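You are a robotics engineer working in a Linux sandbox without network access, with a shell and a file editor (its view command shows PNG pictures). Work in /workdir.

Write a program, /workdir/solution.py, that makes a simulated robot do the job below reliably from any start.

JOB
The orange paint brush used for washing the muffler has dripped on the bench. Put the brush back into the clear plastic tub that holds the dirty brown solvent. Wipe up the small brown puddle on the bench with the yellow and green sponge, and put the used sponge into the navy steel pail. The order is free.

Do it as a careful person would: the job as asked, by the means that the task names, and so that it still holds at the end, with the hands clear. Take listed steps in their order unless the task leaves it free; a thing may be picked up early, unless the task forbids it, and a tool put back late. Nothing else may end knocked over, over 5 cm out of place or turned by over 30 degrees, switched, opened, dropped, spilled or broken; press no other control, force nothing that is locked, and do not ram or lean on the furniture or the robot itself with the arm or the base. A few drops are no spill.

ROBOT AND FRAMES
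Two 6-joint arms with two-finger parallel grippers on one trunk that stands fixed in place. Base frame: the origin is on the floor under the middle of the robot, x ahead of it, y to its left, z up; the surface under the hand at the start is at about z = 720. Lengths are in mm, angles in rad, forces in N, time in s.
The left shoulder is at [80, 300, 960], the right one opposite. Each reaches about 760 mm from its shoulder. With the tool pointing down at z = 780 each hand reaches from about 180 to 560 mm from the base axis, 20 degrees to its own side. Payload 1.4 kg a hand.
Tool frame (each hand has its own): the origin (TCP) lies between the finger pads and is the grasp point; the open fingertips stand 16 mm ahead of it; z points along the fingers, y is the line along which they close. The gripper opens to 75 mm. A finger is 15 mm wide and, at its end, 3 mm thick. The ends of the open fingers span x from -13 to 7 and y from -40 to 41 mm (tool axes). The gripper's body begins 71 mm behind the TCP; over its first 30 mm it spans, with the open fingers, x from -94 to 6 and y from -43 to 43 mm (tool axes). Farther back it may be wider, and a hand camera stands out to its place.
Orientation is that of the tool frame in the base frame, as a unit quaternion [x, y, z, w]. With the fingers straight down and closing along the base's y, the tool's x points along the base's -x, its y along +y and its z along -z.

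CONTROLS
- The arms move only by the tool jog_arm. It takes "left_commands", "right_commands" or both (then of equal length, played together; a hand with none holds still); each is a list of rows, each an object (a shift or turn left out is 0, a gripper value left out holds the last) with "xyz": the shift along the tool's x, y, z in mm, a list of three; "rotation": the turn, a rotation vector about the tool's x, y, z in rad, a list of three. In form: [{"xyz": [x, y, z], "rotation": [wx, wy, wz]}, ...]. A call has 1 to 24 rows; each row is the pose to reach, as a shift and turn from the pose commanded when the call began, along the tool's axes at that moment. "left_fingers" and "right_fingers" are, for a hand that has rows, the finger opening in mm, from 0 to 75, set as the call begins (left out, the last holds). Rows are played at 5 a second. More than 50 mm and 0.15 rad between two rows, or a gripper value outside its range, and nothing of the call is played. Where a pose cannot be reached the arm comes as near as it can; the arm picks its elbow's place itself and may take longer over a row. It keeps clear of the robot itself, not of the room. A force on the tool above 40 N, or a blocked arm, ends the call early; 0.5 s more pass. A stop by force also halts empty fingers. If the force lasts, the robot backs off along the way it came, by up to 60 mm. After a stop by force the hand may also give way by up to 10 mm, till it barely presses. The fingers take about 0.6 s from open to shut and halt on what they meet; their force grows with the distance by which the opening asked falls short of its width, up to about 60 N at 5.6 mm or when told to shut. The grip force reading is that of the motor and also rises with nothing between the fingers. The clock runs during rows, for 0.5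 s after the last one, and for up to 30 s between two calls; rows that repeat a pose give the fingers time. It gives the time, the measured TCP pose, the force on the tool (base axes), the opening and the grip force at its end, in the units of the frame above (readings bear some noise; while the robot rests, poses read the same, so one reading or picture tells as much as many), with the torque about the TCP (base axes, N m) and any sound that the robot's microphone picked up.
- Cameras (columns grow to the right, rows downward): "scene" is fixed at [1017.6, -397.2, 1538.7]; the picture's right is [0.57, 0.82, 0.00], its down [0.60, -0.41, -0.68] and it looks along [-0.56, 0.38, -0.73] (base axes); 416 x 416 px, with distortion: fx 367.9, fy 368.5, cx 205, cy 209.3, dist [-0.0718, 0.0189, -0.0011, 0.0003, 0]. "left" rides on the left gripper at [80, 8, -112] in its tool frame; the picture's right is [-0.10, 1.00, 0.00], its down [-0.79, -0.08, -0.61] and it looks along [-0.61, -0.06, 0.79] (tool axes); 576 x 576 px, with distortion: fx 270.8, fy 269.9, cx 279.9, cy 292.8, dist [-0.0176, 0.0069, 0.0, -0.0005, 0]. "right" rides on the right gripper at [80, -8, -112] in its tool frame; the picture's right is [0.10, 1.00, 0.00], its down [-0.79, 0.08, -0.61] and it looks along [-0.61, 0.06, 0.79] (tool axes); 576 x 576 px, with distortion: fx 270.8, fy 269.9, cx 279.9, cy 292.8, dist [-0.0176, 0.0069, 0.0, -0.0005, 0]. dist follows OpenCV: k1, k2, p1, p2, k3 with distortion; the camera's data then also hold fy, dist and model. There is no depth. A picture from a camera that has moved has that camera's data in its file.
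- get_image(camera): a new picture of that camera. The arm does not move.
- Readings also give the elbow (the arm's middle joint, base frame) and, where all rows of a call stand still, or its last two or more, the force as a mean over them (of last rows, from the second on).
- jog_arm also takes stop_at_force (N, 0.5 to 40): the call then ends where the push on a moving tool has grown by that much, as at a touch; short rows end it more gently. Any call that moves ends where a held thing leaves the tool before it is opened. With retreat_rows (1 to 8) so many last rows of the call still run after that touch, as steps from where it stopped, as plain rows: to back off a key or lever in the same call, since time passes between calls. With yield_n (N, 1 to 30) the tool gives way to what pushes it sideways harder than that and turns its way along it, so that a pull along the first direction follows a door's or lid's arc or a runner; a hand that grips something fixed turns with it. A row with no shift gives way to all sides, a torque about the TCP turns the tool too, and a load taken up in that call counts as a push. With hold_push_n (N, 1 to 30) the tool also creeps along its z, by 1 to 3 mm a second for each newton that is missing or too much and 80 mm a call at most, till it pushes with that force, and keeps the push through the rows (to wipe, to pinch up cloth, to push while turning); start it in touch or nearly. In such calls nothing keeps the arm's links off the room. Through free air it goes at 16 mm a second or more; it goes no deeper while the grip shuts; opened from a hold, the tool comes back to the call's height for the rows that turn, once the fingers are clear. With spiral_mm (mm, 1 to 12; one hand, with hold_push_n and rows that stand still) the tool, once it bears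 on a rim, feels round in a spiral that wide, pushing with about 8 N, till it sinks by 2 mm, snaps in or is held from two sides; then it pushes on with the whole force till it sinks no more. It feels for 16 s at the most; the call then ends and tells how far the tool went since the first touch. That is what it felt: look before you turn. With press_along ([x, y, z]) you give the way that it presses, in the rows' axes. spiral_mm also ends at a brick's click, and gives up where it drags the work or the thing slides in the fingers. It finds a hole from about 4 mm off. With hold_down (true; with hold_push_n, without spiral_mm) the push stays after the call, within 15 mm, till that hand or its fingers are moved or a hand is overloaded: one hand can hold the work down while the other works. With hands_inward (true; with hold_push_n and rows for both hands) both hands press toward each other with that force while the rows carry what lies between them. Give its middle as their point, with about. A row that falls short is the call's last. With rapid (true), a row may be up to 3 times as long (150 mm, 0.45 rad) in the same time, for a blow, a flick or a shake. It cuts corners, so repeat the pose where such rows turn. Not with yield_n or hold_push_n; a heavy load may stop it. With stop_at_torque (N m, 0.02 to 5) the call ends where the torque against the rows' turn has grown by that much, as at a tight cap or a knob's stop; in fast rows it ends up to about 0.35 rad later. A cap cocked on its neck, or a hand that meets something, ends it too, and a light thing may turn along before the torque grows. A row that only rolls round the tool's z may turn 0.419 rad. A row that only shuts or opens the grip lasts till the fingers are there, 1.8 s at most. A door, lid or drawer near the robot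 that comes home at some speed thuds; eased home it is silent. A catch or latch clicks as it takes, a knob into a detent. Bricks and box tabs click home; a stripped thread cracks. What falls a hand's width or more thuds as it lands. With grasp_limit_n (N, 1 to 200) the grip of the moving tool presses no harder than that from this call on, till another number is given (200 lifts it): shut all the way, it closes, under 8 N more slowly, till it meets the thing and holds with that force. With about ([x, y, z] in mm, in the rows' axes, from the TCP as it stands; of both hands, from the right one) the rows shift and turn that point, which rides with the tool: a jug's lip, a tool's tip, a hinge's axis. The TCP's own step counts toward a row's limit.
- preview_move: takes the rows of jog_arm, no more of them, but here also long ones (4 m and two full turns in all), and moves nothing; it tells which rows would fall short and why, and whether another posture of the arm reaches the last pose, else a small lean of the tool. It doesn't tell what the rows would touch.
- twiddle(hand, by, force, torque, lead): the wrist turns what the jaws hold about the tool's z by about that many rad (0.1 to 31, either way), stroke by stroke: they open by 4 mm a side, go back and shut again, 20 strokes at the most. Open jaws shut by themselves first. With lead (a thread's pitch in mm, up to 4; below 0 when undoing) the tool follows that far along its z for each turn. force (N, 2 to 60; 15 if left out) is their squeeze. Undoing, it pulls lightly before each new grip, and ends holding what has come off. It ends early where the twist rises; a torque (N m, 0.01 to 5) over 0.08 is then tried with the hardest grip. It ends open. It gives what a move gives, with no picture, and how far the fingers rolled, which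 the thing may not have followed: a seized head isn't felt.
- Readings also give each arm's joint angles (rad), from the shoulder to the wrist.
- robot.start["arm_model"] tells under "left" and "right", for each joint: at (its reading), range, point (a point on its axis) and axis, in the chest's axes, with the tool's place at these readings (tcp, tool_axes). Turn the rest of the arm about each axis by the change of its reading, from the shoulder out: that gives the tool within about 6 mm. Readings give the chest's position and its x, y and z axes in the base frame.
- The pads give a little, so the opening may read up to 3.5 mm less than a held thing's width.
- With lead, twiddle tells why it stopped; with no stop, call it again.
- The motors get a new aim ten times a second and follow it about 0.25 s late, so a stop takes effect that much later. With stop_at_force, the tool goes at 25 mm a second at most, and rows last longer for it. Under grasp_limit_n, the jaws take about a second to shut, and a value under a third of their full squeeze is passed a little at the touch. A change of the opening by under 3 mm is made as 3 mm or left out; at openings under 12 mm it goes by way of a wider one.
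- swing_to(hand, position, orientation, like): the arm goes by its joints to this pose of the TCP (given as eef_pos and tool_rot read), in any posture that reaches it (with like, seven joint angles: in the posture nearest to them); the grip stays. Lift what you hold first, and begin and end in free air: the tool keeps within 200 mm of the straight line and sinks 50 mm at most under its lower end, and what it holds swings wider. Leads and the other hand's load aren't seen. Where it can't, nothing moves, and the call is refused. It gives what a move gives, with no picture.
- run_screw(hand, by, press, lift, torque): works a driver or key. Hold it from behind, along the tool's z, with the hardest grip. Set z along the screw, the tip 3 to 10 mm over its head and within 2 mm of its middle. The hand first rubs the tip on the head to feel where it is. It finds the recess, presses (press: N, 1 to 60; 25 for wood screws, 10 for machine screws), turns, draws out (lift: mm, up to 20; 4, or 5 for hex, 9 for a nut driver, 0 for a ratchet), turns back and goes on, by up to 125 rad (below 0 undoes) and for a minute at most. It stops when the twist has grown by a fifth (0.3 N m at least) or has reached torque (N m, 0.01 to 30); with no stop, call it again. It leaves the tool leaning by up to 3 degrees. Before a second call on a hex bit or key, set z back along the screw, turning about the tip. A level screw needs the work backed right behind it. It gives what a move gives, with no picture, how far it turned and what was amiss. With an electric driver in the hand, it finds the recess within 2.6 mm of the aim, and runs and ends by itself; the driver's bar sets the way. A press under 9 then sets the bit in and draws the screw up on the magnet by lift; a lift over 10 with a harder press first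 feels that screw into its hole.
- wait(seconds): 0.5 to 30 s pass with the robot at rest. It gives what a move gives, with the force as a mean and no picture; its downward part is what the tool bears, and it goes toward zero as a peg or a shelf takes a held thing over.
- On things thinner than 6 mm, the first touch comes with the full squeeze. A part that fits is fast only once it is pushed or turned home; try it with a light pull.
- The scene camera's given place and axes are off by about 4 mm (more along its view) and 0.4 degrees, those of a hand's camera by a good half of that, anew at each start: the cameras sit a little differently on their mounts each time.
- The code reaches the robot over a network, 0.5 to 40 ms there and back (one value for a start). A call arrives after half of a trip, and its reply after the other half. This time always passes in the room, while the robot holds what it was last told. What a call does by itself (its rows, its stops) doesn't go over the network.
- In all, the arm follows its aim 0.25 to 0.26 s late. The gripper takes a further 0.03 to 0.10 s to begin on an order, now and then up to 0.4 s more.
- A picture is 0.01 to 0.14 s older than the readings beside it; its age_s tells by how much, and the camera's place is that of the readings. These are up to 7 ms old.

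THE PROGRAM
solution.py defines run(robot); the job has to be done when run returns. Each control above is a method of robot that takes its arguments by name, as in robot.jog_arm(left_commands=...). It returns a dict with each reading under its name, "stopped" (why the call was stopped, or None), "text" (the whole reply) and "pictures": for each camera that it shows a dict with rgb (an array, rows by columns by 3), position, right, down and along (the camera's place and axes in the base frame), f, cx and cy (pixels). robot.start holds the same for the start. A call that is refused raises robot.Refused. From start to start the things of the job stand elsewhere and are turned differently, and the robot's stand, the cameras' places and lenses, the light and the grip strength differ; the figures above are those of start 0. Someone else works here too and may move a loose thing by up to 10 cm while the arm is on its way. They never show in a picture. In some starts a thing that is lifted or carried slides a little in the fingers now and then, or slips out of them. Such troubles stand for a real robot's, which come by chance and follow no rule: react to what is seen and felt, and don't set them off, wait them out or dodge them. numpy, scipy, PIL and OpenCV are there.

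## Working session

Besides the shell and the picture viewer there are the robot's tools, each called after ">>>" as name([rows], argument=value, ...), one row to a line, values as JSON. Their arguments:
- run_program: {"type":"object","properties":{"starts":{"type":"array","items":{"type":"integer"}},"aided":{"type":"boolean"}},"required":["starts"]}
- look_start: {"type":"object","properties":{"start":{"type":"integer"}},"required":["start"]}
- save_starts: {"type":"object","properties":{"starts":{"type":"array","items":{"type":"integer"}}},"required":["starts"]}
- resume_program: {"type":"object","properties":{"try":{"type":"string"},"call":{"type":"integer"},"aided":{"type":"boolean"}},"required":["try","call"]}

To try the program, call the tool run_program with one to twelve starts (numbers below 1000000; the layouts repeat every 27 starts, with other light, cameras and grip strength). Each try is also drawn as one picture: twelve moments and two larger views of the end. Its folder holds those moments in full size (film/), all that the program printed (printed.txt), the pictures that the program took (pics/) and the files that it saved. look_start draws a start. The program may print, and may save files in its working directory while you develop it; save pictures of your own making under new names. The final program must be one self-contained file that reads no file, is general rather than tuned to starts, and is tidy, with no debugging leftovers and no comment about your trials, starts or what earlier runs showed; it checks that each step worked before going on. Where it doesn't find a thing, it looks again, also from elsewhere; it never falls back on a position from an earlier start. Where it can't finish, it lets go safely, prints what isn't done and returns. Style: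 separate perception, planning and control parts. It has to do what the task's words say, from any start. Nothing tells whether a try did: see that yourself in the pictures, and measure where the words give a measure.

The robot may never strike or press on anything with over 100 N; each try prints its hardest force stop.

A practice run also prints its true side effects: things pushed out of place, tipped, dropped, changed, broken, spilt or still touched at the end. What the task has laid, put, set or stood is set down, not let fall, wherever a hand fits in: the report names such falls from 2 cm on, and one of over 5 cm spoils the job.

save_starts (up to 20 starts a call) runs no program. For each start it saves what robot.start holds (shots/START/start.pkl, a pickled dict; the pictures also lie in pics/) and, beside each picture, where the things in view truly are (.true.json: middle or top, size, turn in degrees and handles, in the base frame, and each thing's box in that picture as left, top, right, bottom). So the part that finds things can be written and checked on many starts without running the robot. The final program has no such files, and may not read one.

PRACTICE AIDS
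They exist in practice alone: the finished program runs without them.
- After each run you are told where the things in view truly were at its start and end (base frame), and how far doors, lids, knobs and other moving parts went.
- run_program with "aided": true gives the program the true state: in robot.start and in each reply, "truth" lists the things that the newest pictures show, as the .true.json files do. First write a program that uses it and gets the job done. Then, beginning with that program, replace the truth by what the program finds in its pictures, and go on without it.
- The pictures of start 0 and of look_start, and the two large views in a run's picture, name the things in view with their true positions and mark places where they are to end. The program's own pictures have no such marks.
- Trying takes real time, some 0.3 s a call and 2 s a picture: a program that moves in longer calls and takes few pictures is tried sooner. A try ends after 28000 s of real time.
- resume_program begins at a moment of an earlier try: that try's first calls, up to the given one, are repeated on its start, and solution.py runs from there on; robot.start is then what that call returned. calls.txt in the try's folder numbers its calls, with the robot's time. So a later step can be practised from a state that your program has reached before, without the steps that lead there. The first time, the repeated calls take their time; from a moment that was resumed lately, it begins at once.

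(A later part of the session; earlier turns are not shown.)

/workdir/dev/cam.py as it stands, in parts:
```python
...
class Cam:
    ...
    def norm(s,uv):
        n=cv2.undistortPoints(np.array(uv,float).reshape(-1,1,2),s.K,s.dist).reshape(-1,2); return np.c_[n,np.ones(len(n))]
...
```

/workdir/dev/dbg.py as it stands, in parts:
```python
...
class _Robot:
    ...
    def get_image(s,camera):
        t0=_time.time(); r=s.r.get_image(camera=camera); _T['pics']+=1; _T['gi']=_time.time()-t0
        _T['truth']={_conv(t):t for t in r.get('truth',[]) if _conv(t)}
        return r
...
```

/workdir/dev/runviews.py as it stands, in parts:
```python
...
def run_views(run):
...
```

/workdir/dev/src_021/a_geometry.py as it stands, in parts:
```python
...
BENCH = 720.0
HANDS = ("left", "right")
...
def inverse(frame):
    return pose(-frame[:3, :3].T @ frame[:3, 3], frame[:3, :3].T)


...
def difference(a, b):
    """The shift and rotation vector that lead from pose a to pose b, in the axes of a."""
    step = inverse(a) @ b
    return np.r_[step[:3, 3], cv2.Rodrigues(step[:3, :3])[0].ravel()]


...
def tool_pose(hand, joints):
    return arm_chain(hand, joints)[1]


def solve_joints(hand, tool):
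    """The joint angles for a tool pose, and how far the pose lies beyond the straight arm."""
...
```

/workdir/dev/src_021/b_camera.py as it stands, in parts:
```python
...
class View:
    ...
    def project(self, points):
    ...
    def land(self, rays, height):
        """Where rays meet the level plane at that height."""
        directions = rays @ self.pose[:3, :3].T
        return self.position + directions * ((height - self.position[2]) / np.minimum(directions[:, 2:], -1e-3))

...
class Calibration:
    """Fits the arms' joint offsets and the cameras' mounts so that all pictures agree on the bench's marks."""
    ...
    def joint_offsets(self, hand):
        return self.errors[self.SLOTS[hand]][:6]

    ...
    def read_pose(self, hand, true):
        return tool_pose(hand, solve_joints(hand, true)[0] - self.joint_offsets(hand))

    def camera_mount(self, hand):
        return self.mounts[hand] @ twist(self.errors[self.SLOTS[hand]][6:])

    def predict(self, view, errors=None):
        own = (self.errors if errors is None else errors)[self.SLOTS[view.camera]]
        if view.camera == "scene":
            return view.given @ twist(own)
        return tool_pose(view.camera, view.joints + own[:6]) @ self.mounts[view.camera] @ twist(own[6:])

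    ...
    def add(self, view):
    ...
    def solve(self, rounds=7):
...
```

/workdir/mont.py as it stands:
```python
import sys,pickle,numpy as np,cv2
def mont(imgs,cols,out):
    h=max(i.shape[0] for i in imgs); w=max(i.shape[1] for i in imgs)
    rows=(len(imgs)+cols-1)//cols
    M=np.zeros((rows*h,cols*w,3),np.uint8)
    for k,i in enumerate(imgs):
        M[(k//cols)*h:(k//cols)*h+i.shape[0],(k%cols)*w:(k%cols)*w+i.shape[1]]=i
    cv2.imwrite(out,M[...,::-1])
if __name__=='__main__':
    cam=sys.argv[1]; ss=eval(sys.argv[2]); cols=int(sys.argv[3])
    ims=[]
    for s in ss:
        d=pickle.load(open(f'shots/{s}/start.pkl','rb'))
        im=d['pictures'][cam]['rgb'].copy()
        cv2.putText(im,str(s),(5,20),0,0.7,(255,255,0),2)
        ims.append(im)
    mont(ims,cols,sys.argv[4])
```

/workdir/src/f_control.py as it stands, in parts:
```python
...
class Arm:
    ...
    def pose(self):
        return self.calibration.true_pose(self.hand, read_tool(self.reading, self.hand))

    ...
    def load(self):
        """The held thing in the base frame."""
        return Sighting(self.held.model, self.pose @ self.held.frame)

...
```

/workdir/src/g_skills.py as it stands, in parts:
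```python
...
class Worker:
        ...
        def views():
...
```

```bash
cd /workdir && python3 - <<'E'
import glob,re,numpy as np
out=[]
for f in sorted(glob.glob('runs/0[12]*/log.txt')):
    if f[5:8]<'016': continue
    st=int(f.split('start')[1].split('/')[0]); D={'scene':[],'left':[],'right':[]}
    for l in open(f):
        m=re.match(r'\s+LOOK (\d+) (\w+)',l)
        if m and int(m[1])>6:
            for s in re.finditer(r'(pail|tub|brush|sponge) \[([^\]]*)\] y\S+ a(\S+) s(\S+) e(\S+) d\[([^\]]*)\]',l): D[m[2]].append(np.array(s[6].split(),float))
    out.append((st%27,f[5:-8],{k:np.median(v,0).round(0).tolist() if v else None for k,v in D.items()}))
for o in sorted(out): print(o)
E
sed -n 1,38p runs/023_start1000/log.txt | cut -c1-300
```

```text
(0, '016_start0', {'scene': [-5.0, 3.0], 'left': [-4.0, 5.0], 'right': [-2.0, 3.0]})
(0, '017_start108', {'scene': None, 'left': None, 'right': None})
(0, '018_start108', {'scene': None, 'left': None, 'right': None})
(0, '022_start135', {'scene': [-4.0, 4.0], 'left': [-2.0, 4.0], 'right': [-3.0, 3.0]})
(1, '021_start136', {'scene': [-12.0, 1.0], 'left': [-13.0, 2.0], 'right': [-8.0, 0.0]})
(1, '023_start1000', {'scene': [-10.0, 4.0], 'left': [-14.0, 3.0], 'right': [-9.0, 4.0]})
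(2, '017_start110', {'scene': None, 'left': None, 'right': None})
(2, '022_start137', {'scene': [9.0, 5.0], 'left': [7.0, 5.0], 'right': [10.0, 7.0]})
(3, '021_start138', {'scene': [-2.0, 6.0], 'left': [-2.0, 5.0], 'right': [0.0, 6.0]})
(3, '023_start2001', {'scene': [0.0, 7.0], 'left': [-1.0, 8.0], 'right': [2.0, 7.0]})
(4, '019_start112', {'scene': [5.0, 15.0], 'left': [-1.0, 14.0], 'right': [4.0, 13.0]})
(4, '020_start139', {'scene': [7.0, 14.0], 'left': [0.0, 14.0], 'right': [8.0, 12.0]})
(5, '019_start113', {'scene': [7.0, -5.0], 'left': None, 'right': [10.0, -6.0]})
(5, '021_start140', {'scene': [7.0, -9.0], 'left': [12.0, -14.0], 'right': [8.0, -10.0]})
(5, '023_start3002', {'scene': [8.0, -9.0], 'left': [9.0, -14.0], 'right': [8.0, -11.0]})
(6, '017_start114', {'scene': None, 'left': None, 'right': None})
(6, '022_start141', {'scene': [-2.0, 5.0], 'left': [-3.0, 4.0], 'right': [-0.0, 4.0]})
(7, '021_start142', {'scene': [0.0, -4.0], 'left': [2.0, -4.0], 'right': [1.0, -4.0]})
(8, '017_start116', {'scene': None, 'left': None, 'right': None})
(8, '022_start143', {'scene': [1.0, -10.0], 'left': [2.0, -14.0], 'right': [0.0, -14.0]})
(9, '021_start144', {'scene': [1.0, -0.0], 'left': [2.0, -1.0], 'right': [1.0, -1.0]})
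(10, '019_start118', {'scene': [-1.0, 1.0], 'left': [3.0, 0.0], 'right': [2.0, 0.0]})
(10, '020_start145', {'scene': [1.0, 0.0], 'left': [3.0, 1.0], 'right': [2.0, 1.0]})
(11, '019_start119', {'scene': [-8.0, -0.0], 'left': [-8.0, 0.0], 'right': [-6.0, -1.0]})
(11, '020_start146', {'scene': [-9.0, -1.0], 'left': [-9.0, 0.0], 'right': [-8.0, -1.0]})
(11, '023_start600005', {'scene': [-8.0, 1.0], 'left': [-8.0, 1.0], 'right': [-8.0, 0.0]})
(12, '019_start120', {'scene': [4.0, -10.0], 'left': [10.0, -11.0], 'right': None})
(12, '021_start147', {'scene': [4.0, -11.0], 'left': [9.0, -10.0], 'right': [3.0, -11.0]})
(13, '021_start148', {'scene': [-2.0, 5.0], 'left': [-5.0, 3.0], 'right': [-2.0, 5.0]})
(14, '019_start122', {'scene': [6.0, -9.0], 'left': [7.0, -11.0], 'right': [7.0, -8.0]})
(14, '022_start149', {'scene': [3.0, -8.0], 'left': [5.0, -9.0], 'right': [4.0, -7.0]})
(15, '019_start123', {'scene': [2.0, 5.0], 'left': [-2.0, 5.0], 'right': [2.0, 6.0]})
(15, '020_start150', {'scene': [-1.0, 11.0], 'left': [-2.0, 9.0], 'right': [2.0, 8.0]})
(16, '019_start124', {'scene': [1.0, 4.0], 'left': [1.0, 3.0], 'right': None})
(16, '021_start151', {'scene': [2.0, 4.0], 'left': [1.0, 2.0], 'right': [4.0, 4.0]})
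(16, '023_start40003', {'scene': [1.0, 5.0], 'left': [-2.0, 4.0], 'right': [3.0, 9.0]})
(17, '022_start152', {'scene': [2.0, 4.0], 'left': [1.0, 2.0], 'right': [3.0, 4.0]})
(18, '022_start153', {'scene': [2.0, 5.0], 'left': [2.0, 4.0], 'right': [2.0, 6.0]})
(18, '023_start500004', {'scene': [1.0, 5.0], 'left': [3.0, 4.0], 'right': [2.0, 6.0]})
(19, '022_start154', {'scene': [-5.0, -3.0], 'left': [-4.0, -2.0], 'right': [-5.0, -2.0]})
(20, '022_start155', {'scene': [-5.0, -12.0], 'left': [0.0, -11.0], 'right': [-4.0, -11.0]})
(21, '019_start129', {'scene': [-5.0, -3.0], 'left': [-4.0, -6.0], 'right': [-4.0, -2.0]})
(21, '021_start156', {'scene': [-6.0, -4.0], 'left': [-5.0, -7.0], 'right': [-6.0, -7.0]})
(22, '019_start130', {'scene': [4.0, 3.0], 'left': [4.0, -0.0], 'right': None})
(22, '020_start157', {'scene': [5.0, 4.0], 'left': [1.0, 1.0], 'right': [5.0, 6.0]})
(23, '019_start131', {'scene': [-6.0, 3.0], 'left': [-9.0, 0.0], 'right': [-5.0, 4.0]})
(23, '020_start158', {'scene': [-4.0, 4.0], 'left': [-5.0, 3.0], 'right': [-3.0, 4.0]})
(24, '023_start159', {'scene': [8.0, -8.0], 'left': [9.0, -4.0], 'right': [9.0, -8.0]})
(25, '019_start133', {'scene': [-3.0, 8.0], 'left': [-6.0, 6.0], 'right': [-0.0, 9.0]})
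(25, '023_start160', {'scene': [-3.0, 6.0], 'left': [-5.0, 4.0], 'right': [-3.0, 6.0]})
(26, '023_start161', {'scene': [-3.0, 2.0], 'left': [-3.0, 0.0], 'right': [-2.0, 2.0]})
>> survey t0
    r t2.2 use>park>travel>swing n4 R4.9 pos [ 319.9 -340.3  923.6] err [-0.1 -0.3 -1.4] F [3.7, 0.2, 0.7] w 75.0 g 0.1  
    l t4.7 survey>view_from>travel>swing n10 R6.1 pos [397.3 193.4 924.7] err [-2.7  3.4 -5.3] F [0.1, 1.0, -2.3] w 75.0 g 0.0  
  LOOK 1 left R1.9/2.2 tub [391.4 250.9 720. ] y9 a1.00 s1.00 e1.8 d[-14.6   0.9] | sponge [564.   37.8 736. ] y93 a0.96 s0.69 e4.5 d[-14.   -4.2]
    l t8.1 survey>view_from>travel>swing n13 R7.4 pos [439.4  60.4 952.1] err [-0.6  0.4  2.1] F [-5.1, 4.3, -2.9] w 75.0 g 0.1  
  LOOK 2 left R2.7/3.1 pail [ 597.3 -155.3  720. ] y159 a1.00 s0.45 e3.4 d[-11.7   2.7] | tub [389.5 250.3 720. ] y8 a0.93 s1.00 e3.0 d[-16.5   0.3] | sponge [564.5  42.5 736. ] y91 a0.82 s1.00 e3.1 d[-13.5   0.5]
    l t10.8 survey>view_from>travel>swing n9 R6.1 pos [380.5  61.3 926.1] err [ 0.5  1.3 -3.9] F [3.2, -2.1, 0.5] w 75.0 g 0.1  
  LOOK 3 left R2.1/2.5 tub [389.7 250.3 720. ] y8 a0.98 s0.78 e2.7 d[-16.3   0.3] | brush [ 351.9 -190.9  726. ] y159 a0.92 s1.00 e3.9 d[-11.1  -2.9] | sponge [564.8  41.7 736. ] y91 a0.93 s0.83 e3.7 d[-13.2  -0.3]
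    l t14.0 use>park>travel>swing n11 R7.5 pos [322.5 339.6 923.5] err [ 2.5 -0.4 -1.5] F [4.5, -0.1, 0.5] w 75.0 g 0.0  
    r t16.5 survey>view_from>travel>swing n10 R7.5 pos [ 398.5 -190.9  932.1] err [-1.5 -0.9  2.1] F [-4.4, -1.5, -0.8] w 75.0 g 0.1  
  LOOK 4 right R1.7/2.0 pail [ 596.3 -154.6  720. ] y161 a1.00 s0.55 e2.8 d[-12.7   3.4] | brush [ 352.  -184.9  726. ] y158 a0.99 s1.00 e2.3 d[-11.    3.1] | sponge [565.2  47.1 736. ] y92 a0.97 s1.00 e4.8 d[-12.8   5.1]
    r t20.0 survey>view_from>travel>swing n13 R8.0 pos [439.5 -60.7 953.5] err [-0.5 -0.7  3.5] F [-3.0, -3.6, -1.4] w 75.0 g 0.0  
  LOOK 5 right R2.8/3.2 pail [ 596.3 -154.8  720. ] y162 a0.99 s0.54 e4.1 d[-12.7   3.2] | brush [ 352.2 -186.9  726. ] y158 a0.95 s1.00 e2.7 d[-10.8   1.1] | sponge [564.8  47.2 736. ] y90 a0.94 s1.00 e2.9 d[-13.2   5.2]
    r t22.7 survey>view_from>travel>swing n9 R6.1 pos [380.9 -61.  926.5] err [ 0.9 -1.  -3.5] F [-1.1, -0.3, -2.1] w 75.0 g 0.0  
  LOOK 6 right R1.8/2.3 pail [ 596.3 -153.8  720. ] y164 a0.98 s0.43 e3.4 d[-12.7   4.2] | tub [392.6 250.5 720. ] y7 a0.75 s1.00 e5.4 d[-13.4   0.5] | brush [ 352.7 -185.6  726. ] y158 a0.96 s1.00 e2.4 d[-10.3   2.4] | sponge [564.7  45.4 736. ] y91 a0.99 s0.88 e3.9 d[-13.3   3.4]
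  = find_puddle (1775, array([419.3,  37.5]), array([ 90., 102.]))
<< survey True
>> return_brush t23
>> take brush t23
  plan brush ('right', array([ 356. , -186.9,  736.7]), 'lean 5', 'cost 0.5') 0.0s
    r t25.4 close_in>close_in>open_to>fingers n3 R6.0 pos [380.5 -60.9 926.3] err [ 0.6 -1.1 -3.2] F [-1.5, -1.2, -1.9] w 49.9 g 0.0  
    r t26.5 close_in>close_in>travel>swing n3 R3.6 pos [384.6 -92.3 893.4] err [-0.1  2.  -3.8] F [1.3, 1.1, -1.9] w 49.9 g 0.1  
  LOOK 7 scene R1.2/1.4 pail [ 597.6 -153.5  720. ] y160 a1.00 s1.00 e3.9 d[-11.4   4.5] | tub [392.9 251.6 720. ] y10 a0.98 s1.00 e6.3 d[-13.1   1.6] | brush [ 349.8 -185.   726. ] y158 a0.99 s1.00 e6.3 d[-13.2   3. ] | sponge [562.8  47.9 736. ] y91 a1.00 s1.00 e4.7 d[-15.2   5.9]
    r t27.8 close_in>close_in>travel>swing n3 R2.9 pos [ 381.8 -128.9  862.8] err [ 1.1  1.8 -2.5] F [3.8, 1.7, -1.3] w 49.9 g 0.0  
  LOOK 8 scene R1.7/1.8 pail [ 597.4 -153.4  720. ] y99 a1.00 s1.00 e4.0 d[-11.6   4.6] | tub [392.8 251.9 720. ] y9 a0.99 s1.00 e6.2 d[-13.2   1.9] | brush [ 349.6 -185.1  726. ] y158 a0.88 s0.76 e7.5 d[-13.4   2.9] | sponge [563.1  48.2 736. ] y91 a1.00 s1.00 e4.7 d[-14.9   6.2]
    r t29.0 close_in>close_in>travel>swing n3 R3.1 pos [ 368.6 -166.4  833.4] err [ 1.1  0.6 -1.6] F [3.8, 2.9, -0.7] w 49.9 g 0.1  
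  LOOK 9 scene R1.2/1.4 pail [ 597.5 -153.3  720. ] y99 a1.00 s1.00 e3.9 d[-11.5   4.7] | tub [392.7 251.6 720. ] y9 a0.98 s1.00 e6.4 d[-13.3   1.6] | brush [ 349.9 -185.4  726. ] y158 a0.88 s0.69 e7.9 d[-13.1   2.6] | sponge [563.2  48.  736. ] y90 a1.00 s1.00 e4.7 d[-14.8   6. ]
    r t30.0 close_in>close_in>travel>swing n2 R2.4 pos [ 354.6 -187.5  817.1] err [-1.4 -0.6 -1.5] F [2.6, 1.8, -1.3] w 49.9 g 0.1  
  LOOK 10 right R1.9/2.3 pail [ 593.6 -155.7  720. ] y102 a0.75 s0.18 e7.6 d[-15.4   2.3] | brush [ 353.9 -185.8  726. ] y158 a0.99 s1.00 e2.0 d[-9.1  2.2] | sponge [564.3  45.7 736. ] y91 a0.99 s0.71 e4.3 d[-13.7   3.7]
    r t31.6 close_in>close_in>travel>swing n3 R3.2 pos [ 358.2 -185.8  772.1] err [0.9 1.3 3.4] F [0.5, 0.0, 2.3] w 49.9 g 0.0  
  LOOK 11 right R1.5/2.0 brush [ 354.5 -186.1  726. ] y158 a0.99 s1.00 e1.9 d[-8.5  1.9] | sponge [565.3  45.7 736. ] y91 a0.89 s0.56 e5.6 d[-12.7   3.7]
  = drift [-1.   0.3]
    r t33.4 __enter__>lowered>follow>slide n4 R3.8 pos [ 359.  -186.3  751.4] err [3.  2.1 3.2] F [-0.1, 0.4, 1.9] w 49.9 g 0.0  
    r t34.7 __enter__>lowered>follow>slide n4 R3.2 pos [ 356.2 -186.9  736.8] err [2.3 2.4 7.3] F [-1.2, -0.4, 6.2] w 49.9 g 0.2  
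    r t37.4 return_brush>g>take>fingers n3 R7.3 pos [ 356.  -188.8  736.7] err [2.1 0.4 7.2] F [-1.1, -0.1, 5.8] w 17.2 g 27.4  
    r t39.1 __exit__>lowered>nudge>slide n6 R5.0 pos [ 350.3 -191.1  772.9] err [-3.6 -1.8 -5.9] F [-0.7, 0.2, -1.7] w 17.1 g 28.1  
  LOOK 12 right R1.4/1.9 sponge [565.5  45.9 736. ] y91 a0.83 s0.50 e6.0 d[-12.5   3.9]
      held brush [ 4.4  0.  10.4] pitch -5.2 load [ 347.  -189.8  762.3] truth {'centre': [356.0, -192.0, 761.0], 'size': [187.0, 28.0, 12.0], 'yaw': 157.0, 'tilt': 2}
```

```bash
cd /workdir && grep -n "" runs/023_start1000/calls.txt | sed -n 88,104p | cut -c1-400; sed -n 108,119p runs/023_start1000/log.txt | cut -c1-200
```

```text
88:88 116.9 s jog_arm
89:89 116.9 s get_image
90:90 118.7 s jog_arm
91:91 118.7 s get_image
92:92 120.5 s jog_arm
93:93 120.5 s get_image
94:94 122.3 s jog_arm
95:95 122.3 s get_image
96:96 123.1 s get_image
97:97 124.2 s jog_arm
98:98 124.3 s get_image
99:99 126.5 s jog_arm
100:100 127.6 s jog_arm
101:101 130.1 s jog_arm
102:102 131.5 s jog_arm
103:103 132.6 s jog_arm
104:104 134.9 s jog_arm
  LOOK 31 scene R1.6/1.7 pail [ 598.5 -153.2  720. ] y111 a1.00 s1.00 e4.0 d[-10.5   4.8]
    l t109.6 views_of>view_from>travel>swing n6 R5.0 pos [535.4  41.6 805.8] err [ -1.1   2.4 -14.6] F [8.2, -2.2, -0.6] w 74.8 g 0.0  ['stops so far: 1, the hardest at 40 N']
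  LOOK 32 scene R1.2/1.3 pail [ 598.5 -153.2  720. ] y112 a1.00 s1.00 e4.1 d[-10.5   4.8]
    l t111.4 views_of>view_from>travel>swing n6 R4.7 pos [528.6  49.3 827.9] err [  0.3   3.5 -14.3] F [12.0, -4.8, 0.9] w 74.8 g 0.0  ['stops so far: 1, the hardest at 40 N']
  LOOK 33 scene R1.2/1.3 pail [ 598.6 -153.2  720. ] y112 a1.00 s1.00 e4.0 d[-10.4   4.8] | sponge [564.6  49.1 736. ] y90 a1.00 s0.69 e5.2 d[-13.4   7.1]
    l t113.2 views_of>view_from>travel>swing n6 R4.1 pos [527.4  60.2 851.9] err [ -1.1   2.5 -19.2] F [2.3, -0.5, -1.4] w 74.8 g 0.1  ['stops so far: 1, the hardest at 40 N']
  LOOK 34 scene R1.1/1.2 pail [ 598.5 -153.1  720. ] y112 a1.00 s1.00 e4.1 d[-10.5   4.9] | sponge [564.3  49.1 736. ] y91 a1.00 s1.00 e4.7 d[-13.7   7.1]
    l t114.3 views_of>view_from>travel>swing n3 R3.4 pos [532.   64.2 866.9] err [  1.2   2.8 -15.2] F [6.5, -2.6, 0.0] w 74.8 g 0.1  ['stops so far: 1, the hardest at 40 N']
  LOOK 35 left R1.6/2.4 pail [ 598.6 -155.5  720. ] y110 a0.97 s0.36 e4.6 d[-10.4   2.5] | sponge [565.1  48.2 736. ] y90 a0.85 s1.00 e2.3 d[-12.9   6.2]
    l t116.9 close_in>close_in>travel>swing n6 R6.4 pos [525.8  54.  865.3] err [ 2.7 -1.2 -1.2] F [-2.0, 0.8, -0.2] w 74.8 g 0.0  ['stops so far: 1, the hardest at 40 N']
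  LOOK 36 scene R1.1/1.2 pail [ 598.8 -153.4  720. ] y111 a1.00 s1.00 e4.1 d[-10.2   4.6] | sponge [564.7  49.  736. ] y90 a1.00 s1.00 e4.8 d[-13.3   7. ]
    l t118.7 close_in>close_in>travel>swing n6 R4.6 pos [527.8  47.8 851.6] err [ 3.5 -0.4 -1.7] F [-5.4, 1.4, 0.2] w 74.8 g 0.2  ['stops so far: 1, the hardest at 40 N']
```

```bash
cd /workdir && cat > dev/tcal2.py <<'E'
import sys,re; sys.path.insert(0,'/workdir/dev'); sys.path.insert(0,'/workdir')
from runviews import *
run,k=sys.argv[1].split(':'); k=int(k)+2; V=run_views(run)
mounts={v.camera:inverse(tool_pose(v.camera,v.joints))@v.given for v in V[:3] if v.camera!='scene'}
C=Calibration(mounts)
for i,v in enumerate(V[:k+1]):
    v.pose=C.predict(v)
    if i<3 or v.camera!='scene': C.add(v); C.solve()
for h in HANDS: print(h,'joint',np.degrees(C.joint_offsets(h)),'mount',C.errors[C.SLOTS[h]][6:9],np.degrees(C.errors[C.SLOTS[h]][9:]))
print('scene',C.errors[24:27],np.degrees(C.errors[27:]))
for i,v in enumerate(V[:k+1]):
    if v.camera=='scene': continue
    h=v.camera; M=tool_pose(h,v.joints+C.joint_offsets(h)); S=v.pose@inverse(C.camera_mount(h))
    print(i-2,h,'q',v.joints,'beyond %.1f'%solve_joints(h,tool_pose(h,v.joints))[1],'M',M[:3,3].round(0),'drift',(M-S)[:3,3].round(1),'rot',np.degrees(difference(M,S)[3:]).round(1), 'dq',np.degrees(solve_joints(h,S)[0]-v.joints).round(1))
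v=V[k]; M=tool_pose(h,v.joints+C.joint_offsets(h))
for p in eval(sys.argv[2]) if len(sys.argv)>2 else []:
    T=pose(p,M[:3,:3]); print(p,solve_joints(h,T),solve_joints(h,C.read_pose(h,T)))
E
OMP_NUM_THREADS=1 python3 dev/tcal2.py 023_1000:41 "[(568.3,42.1,760.2),(572.3,38.7,752.),(572.3,38.7,790.)]"
```

```text
left joint [-0.1   1.41 -0.19  3.33  1.81 -0.19] mount [ 0.88  2.59 -9.45] [-0.63  0.03 -0.03]
right joint [ 0.4   0.1   0.09  1.89  0.19 -2.13] mount [ 0.72  0.81 -1.62] [-0.03  0.23  0.05]
scene [ 2.61 -7.4   5.96] [-0.14  0.07 -0.28]
-1 left q [-0.    0.46  1.63  1.04 -0.01  0.01] beyond -118.9 M [384. 302. 882.] drift [-1.3  3.4 -0.5] rot [ 0.3 -0.3  0.1] dq [-0.5  1.4 -0.4  3.2  1.5 -0.5]
0 right q [-0.    0.47  1.63  1.04  0.01 -0.  ] beyond -119.2 M [ 390. -300.  885.] drift [-0.9 -0.5 -0.6] rot [-0.3 -0.3  0.1] dq [ 0.3 -0.   0.   1.7  0.5 -2.1]
1 left q [-0.34  0.41  1.53  1.09 -0.08  0.64] beyond -104.3 M [397. 199. 919.] drift [ 1.4 -0.6 -0.2] rot [-0.1  0.1 -0.1] dq [-0.2  1.1  0.3  3.2  2.  -0.3]
2 left q [-0.55  0.69  0.98  1.28  0.19 -1.04] beyond -34.9 M [441.  62. 944.] drift [-0.8 -0.4 -1.2] rot [ 0.2  0.  -0.2] dq [ 0.1  1.3 -0.3  3.3  1.7 -0.2]
3 left q [-0.62  0.6   1.24  1.16  0.01 -0.32] beyond -62.6 M [383.  61. 919.] drift [ 0.1 -0.6  0.1] rot [-0.1  0.  -0.2] dq [-0.1  1.3 -0.   3.3  1.9 -0.3]
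4 right q [ 0.35  0.39  1.53  1.1   0.04 -0.6 ] beyond -104.2 M [ 400. -191.  931.] drift [ 0.6 -0.  -0.6] rot [-0.1 -0.1  0.1] dq [ 0.4 -0.1  0.2  1.9  0.3 -2. ]
5 right q [ 0.55  0.7   0.97  1.31 -0.21  1.07] beyond -33.9 M [441. -62. 952.] drift [ 0.6  1.1 -0.2] rot [0.1 0.  0. ] dq [ 0.3 -0.1  0.4  1.9  0.2 -2.1]
6 right q [ 0.61  0.61  1.23  1.19 -0.05  0.36] beyond -61.6 M [384. -61. 926.] drift [0.  0.5 0.4] rot [0.2 0.1 0.1] dq [ 0.4  0.1  0.1  1.9 -0.  -2. ]
10 right q [ 0.29  0.42  1.98  0.65 -0.06  0.71] beyond -182.6 M [ 357. -189.  816.] drift [ 0.3 -0.8 -0.6] rot [-0.1 -0.  -0.2] dq [ 0.5 -0.   0.1  1.9  0.2 -2.2]
11 right q [ 0.3   0.52  2.04  0.46 -0.06  0.72] beyond -195.3 M [ 360. -187.  772.] drift [-0.4 -0.2 -1.1] rot [-0.1 -0.1 -0.1] dq [ 0.4 -0.1  0.1  2.   0.2 -2.2]
12 right q [ 0.29  0.52  2.06  0.48 -0.06  0.71] beyond -198.3 M [ 352. -192.  772.] drift [-0.5 -0.3 -0.3] rot [-0.  -0.1 -0.1] dq [ 0.4  0.1  0.   1.9  0.2 -2.2]
16 right q [ 0.89  0.77  1.6   0.65  0.05 -0.62] beyond -114.7 M [324.   4. 770.] drift [-1.   1.5  1.6] rot [-0.   0.4  0.1] dq [ 0.3  0.5 -0.2  2.1 -0.1 -2.2]
18 right q [0.85 0.77 1.18 1.16 0.01 0.03] beyond -56.1 M [326.  11. 872.] drift [ 0.1 -1.3  1.3] rot [ 0.1  0.1 -0.2] dq [ 0.6  0.5 -0.3  1.9  0.1 -2.1]
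19 left q [-0.89  0.71  1.51  0.87 -0.04  0.68] beyond -100.5 M [322.  15. 811.] drift [-1.5 -2.3 -0.2] rot [-0.2  0.2 -0.1] dq [ 0.1  1.3  0.1  3.3  2.1 -0. ]
20 left q [-0.91  0.81  1.55  0.71 -0.04  0.67] beyond -106.9 M [321.   8. 761.] drift [-2.8 -2.3 -0. ] rot [-0.2  0.3 -0. ] dq [ 0.2  1.5 -0.3  3.4  2.2  0.1]
21 left q [-0.91  0.8   1.57  0.73 -0.04  0.67] beyond -110.2 M [312.  16. 761.] drift [-2.5 -2.1  1.5] rot [-0.2  0.3 -0. ] dq [ 0.2  1.6 -0.1  3.1  2.2  0.1]
22 left q [-0.11  0.64  1.39  1.39 -0.11 -0.22] beyond -82.9 M [360. 245. 898.] drift [-1.4  3.  -0.1] rot [ 0.3 -0.4  0.3] dq [-0.4  1.3 -0.3  3.   1.5 -0.3]
23 left q [-0.1   0.7   1.48  1.24 -0.11 -0.23] beyond -95.9 M [362. 246. 852.] drift [-2.2  3.3  0.1] rot [ 0.4 -0.5  0.3] dq [-0.4  1.3 -0.3  2.9  1.4 -0.3]
24 left q [-0.04  0.46  1.61  1.03 -0.03 -0.58] beyond -115.8 M [399. 262. 887.] drift [-2.2  3.4 -1.4] rot [0.4 0.1 0.2] dq [-0.4  1.7 -1.   3.7  1.4 -0.4]
25 left q [-0.24  0.46  1.6   1.04 -0.03  0.59] beyond -115.6 M [396. 243. 888.] drift [-0.3  0.  -0.2] rot [-0.1 -0.  -0.2] dq [-0.1  1.4 -0.2  3.3  1.8 -0.3]
27 left q [-0.32  1.15  0.73  1.12 -0.27 -1.88] beyond -15.2 M [551.  50. 818.] drift [-1.9 -1.1 -2.5] rot [0.5 0.1 0. ] dq [ 0.   1.   0.1  3.   1.9 -0.1]
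28 left q [-0.32  1.27  0.68  1.04 -0.27 -1.91] beyond -12.2 M [561.  48. 769.] drift [-1.5 -1.  -2.7] rot [0.4 0.1 0.1] dq [ 0.   0.8  0.4  2.9  1.9 -0.1]
35 left q [-0.46  0.99  0.77  0.99 -0.04  0.  ] beyond -17.9 M [531.  62. 862.] drift [ 0.5 -0.4 -0.9] rot [ 0.1  0.3 -0.1] dq [-0.   1.6 -0.8  4.   1.7 -0.3]
39 left q [-0.32  1.11  0.77  1.1  -0.27 -1.89] beyond -18.1 M [550.  53. 822.] drift [-1.5  2.2 -2.8] rot [0.4 0.1 0.3] dq [-0.3  1.5 -0.9  3.5  1.9 -0.2]
41 left q [-0.32  1.29  0.6   1.08 -0.27 -1.89] beyond -8.3 M [568.  48. 776.] drift [12.3 -3.1 11. ] rot [-2.2 -0.6 -0.4] dq [-0.2  0.3  4.4  2.2  1.7 -0.1]
(568.3, 42.1, 760.2) (array([-0.33,  1.36,  0.57,  1.11, -0.24, -1.91]), -7.073858613320965) (array([-0.33,  1.34,  0.57,  1.06, -0.27, -1.91]), -7.213952777907764)
(572.3, 38.7, 752.0) (array([-0.33,  1.44,  0.44,  1.16, -0.24, -1.91]), -2.5669027388620975) (array([-0.33,  1.42,  0.44,  1.11, -0.27, -1.91]), -2.651755865602752)
(572.3, 38.7, 790.0) (array([-0.33,  1.46,  0.26,  1.33, -0.24, -1.91]), -0.02765505156622794) (array([-0.33,  1.43,  0.26,  1.27, -0.27, -1.91]), -0.03709345769919992)
```

```bash
cd /workdir && cat >> dev/tcal2.py <<'E'
from mont import mont
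ims=[]
for idx in [j for j,w in enumerate(C.views) if any(w is V[int(a)+2] for a in sys.argv[3].split(','))] if len(sys.argv)>3 else []:
    w=C.views[idx]; im=cv2.resize((255*(w.rgb/255.)**.6).astype(np.uint8),(800,800))
    for a,b,ra,rb in C.pairs:
        if idx in (a,b):
            if b==idx: a,b,ra,rb=b,a,rb,ra
            pa=w.land(ra,BENCH); pb=C.views[b].land(rb,BENCH); g=np.linalg.norm(pa-pb,axis=1)
            print(idx,'with',[j-2 for j,x in enumerate(V) if x is C.views[b]],C.views[b].camera,len(ra),'gap',np.percentile(g,[50,90]))
            for p,gg in zip(w.project(pa)*800/576,g): cv2.circle(im,(int(p[0]),int(p[1])),3,(0,255,0) if gg<1.5 else (255,0,0),1)
    ims.append(im)
if ims: mont(ims,2,'/workdir/v/a.png')
E
OMP_NUM_THREADS=1 python3 dev/tcal2.py 023_1000:41 "[]" 27,28,39,41 | tail -42
```

```text
22 left q [-0.11  0.64  1.39  1.39 -0.11 -0.22] beyond -82.9 M [360. 245. 898.] drift [-1.4  3.  -0.1] rot [ 0.3 -0.4  0.3] dq [-0.4  1.3 -0.3  3.   1.5 -0.3]
23 left q [-0.1   0.7   1.48  1.24 -0.11 -0.23] beyond -95.9 M [362. 246. 852.] drift [-2.2  3.3  0.1] rot [ 0.4 -0.5  0.3] dq [-0.4  1.3 -0.3  2.9  1.4 -0.3]
24 left q [-0.04  0.46  1.61  1.03 -0.03 -0.58] beyond -115.8 M [399. 262. 887.] drift [-2.2  3.4 -1.4] rot [0.4 0.1 0.2] dq [-0.4  1.7 -1.   3.7  1.4 -0.4]
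25 left q [-0.24  0.46  1.6   1.04 -0.03  0.59] beyond -115.6 M [396. 243. 888.] drift [-0.3  0.  -0.2] rot [-0.1 -0.  -0.2] dq [-0.1  1.4 -0.2  3.3  1.8 -0.3]
27 left q [-0.32  1.15  0.73  1.12 -0.27 -1.88] beyond -15.2 M [551.  50. 818.] drift [-1.9 -1.1 -2.5] rot [0.5 0.1 0. ] dq [ 0.   1.   0.1  3.   1.9 -0.1]
28 left q [-0.32  1.27  0.68  1.04 -0.27 -1.91] beyond -12.2 M [561.  48. 769.] drift [-1.5 -1.  -2.7] rot [0.4 0.1 0.1] dq [ 0.   0.8  0.4  2.9  1.9 -0.1]
35 left q [-0.46  0.99  0.77  0.99 -0.04  0.  ] beyond -17.9 M [531.  62. 862.] drift [ 0.5 -0.4 -0.9] rot [ 0.1  0.3 -0.1] dq [-0.   1.6 -0.8  4.   1.7 -0.3]
39 left q [-0.32  1.11  0.77  1.1  -0.27 -1.89] beyond -18.1 M [550.  53. 822.] drift [-1.5  2.2 -2.8] rot [0.4 0.1 0.3] dq [-0.3  1.5 -0.9  3.5  1.9 -0.2]
41 left q [-0.32  1.29  0.6   1.08 -0.27 -1.89] beyond -8.3 M [568.  48. 776.] drift [12.3 -3.1 11. ] rot [-2.2 -0.6 -0.4] dq [-0.2  0.3  4.4  2.2  1.7 -0.1]
21 with [-2] scene 49 gap [0.91 1.67]
21 with [10] right 59 gap [0.54 1.37]
21 with [-1] left 56 gap [0.65 1.46]
21 with [16] right 56 gap [0.59 1.49]
21 with [6] right 50 gap [0.79 1.58]
21 with [24] left 47 gap [0.73 1.8 ]
21 with [18] right 46 gap [0.68 1.35]
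21 with [28] left 60 gap [0.7 1.4]
21 with [39] left 59 gap [0.65 1.54]
21 with [41] left 53 gap [0.69 1.4 ]
22 with [-2] scene 23 gap [1.04 1.89]
22 with [27] left 60 gap [0.7 1.4]
22 with [2] left 57 gap [0.81 1.93]
22 with [5] right 55 gap [0.73 1.72]
22 with [23] left 54 gap [0.73 1.54]
22 with [3] left 50 gap [0.68 1.45]
22 with [6] right 50 gap [0.78 1.61]
22 with [39] left 59 gap [0.83 1.63]
22 with [41] left 55 gap [0.82 1.52]
24 with [-2] scene 46 gap [0.97 1.69]
24 with [27] left 59 gap [0.65 1.54]
24 with [28] left 59 gap [0.83 1.63]
24 with [16] right 56 gap [0.66 1.23]
24 with [6] right 52 gap [0.55 1.52]
24 with [24] left 50 gap [0.84 1.66]
24 with [3] left 48 gap [0.7  1.51]
25 with [-2] scene 26 gap [0.96 1.8 ]
25 with [35] left 56 gap [0.72 1.42]
25 with [28] left 55 gap [0.82 1.52]
25 with [2] left 54 gap [0.67 1.4 ]
25 with [23] left 54 gap [0.87 1.78]
25 with [3] left 53 gap [0.8 1.3]
25 with [27] left 53 gap [0.69 1.4 ]
```

View /workdir/v/a.png

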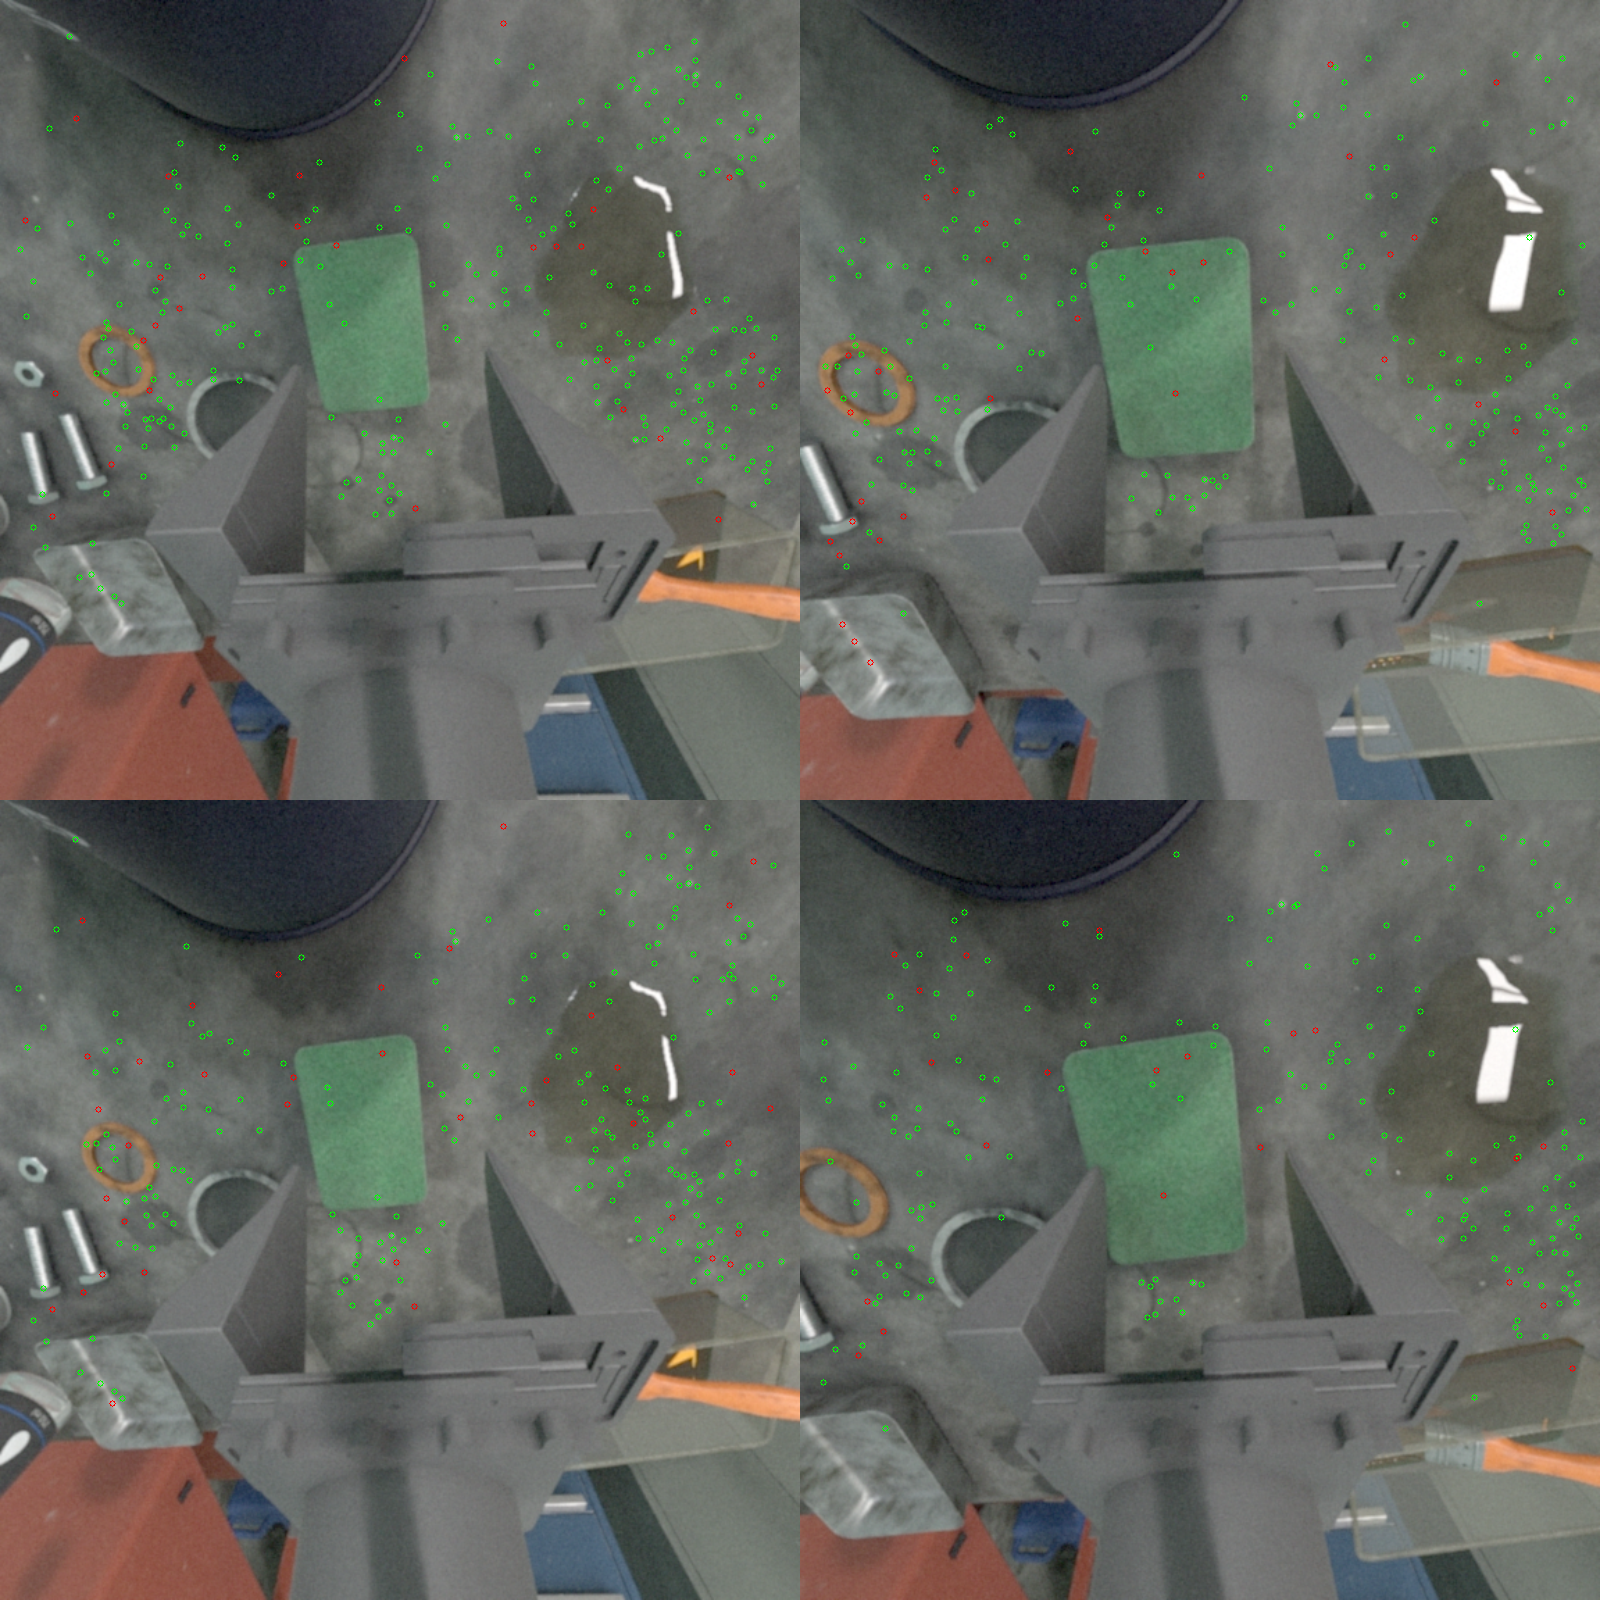

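```bash
cd /workdir && sed -n 99,107p runs/023_start1000/log.txt | cut -c1-220; cat runs/023_start1000/pics/*_left.json 2>/dev/null | head -0; for f in $(ls runs/023_start1000/pics/*.json | sort -t/ -k4 -n | sed -n '30,45p'); do python3 -c "
import json,sys; d=json.load(open('$f')); print('$f'.split('/')[-1], d.get('age_s'))"; done
cat > solution.py <<'E'
import numpy as np
from scipy.spatial.transform import Rotation
def run(robot):
    def show(tag,r): print(tag,'t%.1f'%r['time'],r['left_eef_pos'],'q',r['left_joint angles'],'F',r['left_wrist_force'],r['stopped'] or '',[l for l in r['text'].split('\n') if not l.startswith(('time:','left_','right_','chest','stopped','truth'))])
    r=robot.start; show('start',r)
    for i in range(6): r=robot.wait(seconds=0.5); show('wait',r)
    robot.get_image(camera='left')
    for i in range(3): r=robot.jog_arm(left_commands=[{}]*3); show('zero',r)
    robot.get_image(camera='left')
    R=Rotation.from_quat(r['left_tool_rot']).as_matrix()
    out=R.T@np.array([0.95,-0.31,0])
    for i in range(5):
        print(robot.preview_move(left_commands=[{'xyz':(out*2).tolist()}])['text'][:300])
        r=robot.jog_arm(left_commands=[{'xyz':(out*2).tolist()}]*3); show('out',r)
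        r=robot.jog_arm(left_commands=[{}]*3); show('zero',r)
        r=robot.wait(seconds=0.5); show('wait',r)
E
```

```text
    l t102.2 close_in>close_in>travel>swing n20 R13.0 pos [527.1  68.4 839.6] err [ 1.4  3.3 -2.8] F [-9.6, 3.8, -0.2] w 74.8 g 0.2  ['stops so far: 1, the hardest at 40 N']
  LOOK 26 scene R1.8/1.9 pail [ 595.5 -151.4  720. ] y10 a1.00 s1.00 e3.9 d[-13.5   6.6] | sponge [560.6  50.4 736. ] y91 a1.00 s0.79 e5.0 d[-17.4   8.4]
    l t103.6 close_in>close_in>travel>swing n4 R3.4 pos [552.2  51.4 826.8] err [ 2.9  3.5 -2.5] F [-2.6, 0.8, 0.9] w 74.8 g 0.1  ['stops so far: 1, the hardest at 40 N']
  LOOK 27 left R1.6/2.2 sponge [563.8  44.7 736. ] y91 a0.71 s1.00 e1.9 d[-14.2   2.7]
    l t105.3 close_in>close_in>travel>swing n3 R5.3 pos [563.1  49.7 774.9] err [-0.6  3.8 -4.3] F [-3.9, 1.3, 0.3] w 74.8 g 0.0  ['stops so far: 1, the hardest at 40 N']
  LOOK 28 left R2.6/3.3 
  LOOK 29 scene R3.2/3.3 pail [ 598.5 -153.3  720. ] y159 a1.00 s1.00 e4.0 d[-10.5   4.7]
  LOOK 30 scene R1.2/1.3 pail [ 598.6 -153.3  720. ] y159 a1.00 s1.00 e4.1 d[-10.4   4.7]
    l t107.8 views_of>view_from>travel>swing n5 R6.9 pos [546.1  43.5 777.3] err [ -4.4   4.2 -20.8] F [1.0, -0.8, -1.9] w 74.8 g 0.0  ['stops so far: 1, the hardest at 40 N']
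088_left.json 0.036
090_left.json 0.04
091_scene.json 0.046
092_scene.json 0.046
094_scene.json 0.04
096_scene.json 0.025
098_scene.json 0.02
100_scene.json 0.041
102_left.json 0.044
104_scene.json 0.034
106_scene.json 0.032
108_scene.json 0.04
110_left.json 0.019
111_scene.json 0.028
113_left.json 0.022
121_scene.json 0.045
```

>>> resume_program(try="023_start1000", call=97)

```text
start 1000: the program ran to its end; ended at 150 s after 31 calls; force stops 3, the hardest at 40 N; side effects: sponge is still touched; sponge was laid on the spill, not wiped over it; picture: runs/024_start1000/film.png
truly, at the start (base frame, mm): orange paint brush middle [363.0, -188.0, 726.0], turned 158.0 degrees; clear plastic tub middle [406.0, 250.0, 749.0], turned -82.0 degrees; sponge middle [578.0, 42.0, 736.0]; navy steel pail middle [609.0, -158.0, 795.0], turned 126.0 degrees; chrome heat shield middle [675.0, 235.0, 728.0], turned -76.0 degrees; exhaust paint lid middle [675.0, 105.0, 722.0], turned -90.0 degrees; steel parts tray middle [810.0, 245.0, 734.0], turned -88.0 degrees
truly, at the end (base frame, mm): orange paint brush middle [383.0, 247.0, 761.0], turned 8.0 degrees; clear plastic tub middle [406.0, 250.0, 749.0], turned -82.0 degrees; sponge middle [578.0, 41.0, 737.0]; navy steel pail middle [609.0, -158.0, 795.0], turned 126.0 degrees; exhaust paint lid middle [675.0, 105.0, 722.0], turned -90.0 degrees; copper exhaust gasket middle [750.0, 50.0, 722.0], turned -90.0 degrees; chrome heat shield middle [675.0, 235.0, 728.0], turned -76.0 degrees; bolt middle [800.0, 110.0, 729.0], turned -93.0 degrees; nut middle [810.0, 50.0, 724.0], turned -70.0 degrees; nut middle [850.0, 55.0, 724.0], turned -66.0 degrees; bolt middle [840.0, 120.0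, 729.0], turned -103.0 degrees; steel parts tray middle [810.0, 245.0, 734.0], turned -88.0 degrees; washer middle [910.0, 50.0, 721.0], turned -73.0 degrees; maroon rag middle [909.0, -76.0, 736.0], its own corners [[888.0, -36.0, 723.0], [810.0, -160.0, 725.0], [1017.0, -177.0, 696.0], [937.0, 50.0, 725.0]], 39% lying open; open exhaust paint tin middle [935.0, 150.0, 755.0], turned -90.0 degrees; washer middle [950.0, 45.0, 721.0], turned -95.0 degrees
ow a turn about the tool's z of: [0.0, 0.0]", 'stops so far: 1, the hardest at 40 N']
zero t139.1 [582.4, 39.5, 787.9] q [0.316, 1.356, 0.0, 0.496, 1.138, 1.299, 1.895] F [-10.8, 3.0, 0.4]  ["left joints allow a turn about the tool's z of: [0.0, 0.0]", 'stops so far: 1, the hardest at 40 N']
wait t140.1 [582.4, 39.5, 788.0] q [0.316, 1.356, 0.0, 0.496, 1.138, 1.299, 1.895] F [-9.1, 1.8, 0.9]  ['stops so far: 1, the hardest at 40 N']
every row is in reach
out t141.4 [576.7, 40.1, 773.1] q [0.318, 1.374, 0.0, 0.513, 1.129, 1.293, 1.895] F [12.5, -3.8, -1.6] stopped in row 3 (left hand): the force on the tool passed its limit at 40 N (the readings are from after the stop); the commanded pose is now the measured one ["left joints allow a turn about the tool's z of: [0.0, 0.0]", 'stops so far: 2, the hardest at 40 N']
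zero t142.5 [581.0, 38.6, 775.0] q [0.318, 1.375, 0.0, 0.506, 1.115, 1.293, 1.895] F [11.8, -4.4, -1.3]  ["left joints allow a turn about the tool's z of: [0.0, 0.0]", 'stops so far: 2, the hardest at 40 N']
wait t143.5 [581.1, 38.6, 774.6] q [0.318, 1.375, 0.0, 0.51, 1.112, 1.293, 1.895] F [13.0, -3.7, -1.1]  ['stops so far: 2, the hardest at 40 N']
every row is in reach
out t144.6 [582.3, 38.4, 789.7] q [0.318, 1.365, 0.0, 0.469, 1.155, 1.293, 1.895] F [-19.8, 5.7, 2.0]  ["left joints allow a turn about the tool's z of: [0.0, 0.0]", 'stops so far: 2, the hardest at 40 N']
zero t145.7 [574.4, 41.0, 778.9] q [0.318, 1.365, 0.0, 0.506, 1.155, 1.293, 1.895] F [-36.9, 10.8, 0.8]  ["left joints allow a turn about the tool's z of: [0.0, 0.0]", 'stops so far: 2, the hardest at 40 N']
wait t146.8 [574.4, 41.0, 778.9] q [0.318, 1.367, 0.0, 0.506, 1.155, 1.293, 1.895] F [-38.5, 12.0, 0.1]  ['stops so far: 2, the hardest at 40 N']
every row is in reach
out t147.6 [574.6, 38.3, 773.1] q [0.318, 1.381, 0.0, 0.504, 1.14, 1.283, 1.895] F [5.2, -0.3, -0.8] stopped in row 2 (left hand): the force on the tool passed its limit at 40 N (the readings are from after the stop); the commanded pose is now the measured one ["left joints allow a turn about the tool's z of: [0.0, 0.0]", 'stops so far: 3, the hardest at 40 N']
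zero t148.7 [575.2, 38.2, 774.3] q [0.318, 1.384, 0.0, 0.492, 1.148, 1.283, 1.895] F [10.9, -2.9, -0.8]  ["left joints allow a turn about the tool's z of: [0.0, 0.0]", 'stops so far: 3, the hardest at 40 N']
wait t149.7 [575.3, 38.1, 774.3] q [0.318, 1.384, 0.0, 0.492, 1.147, 1.283, 1.895] F [11.4, -3.6, -0.6]  ['stops so far: 3, the hardest at 40 N']
```

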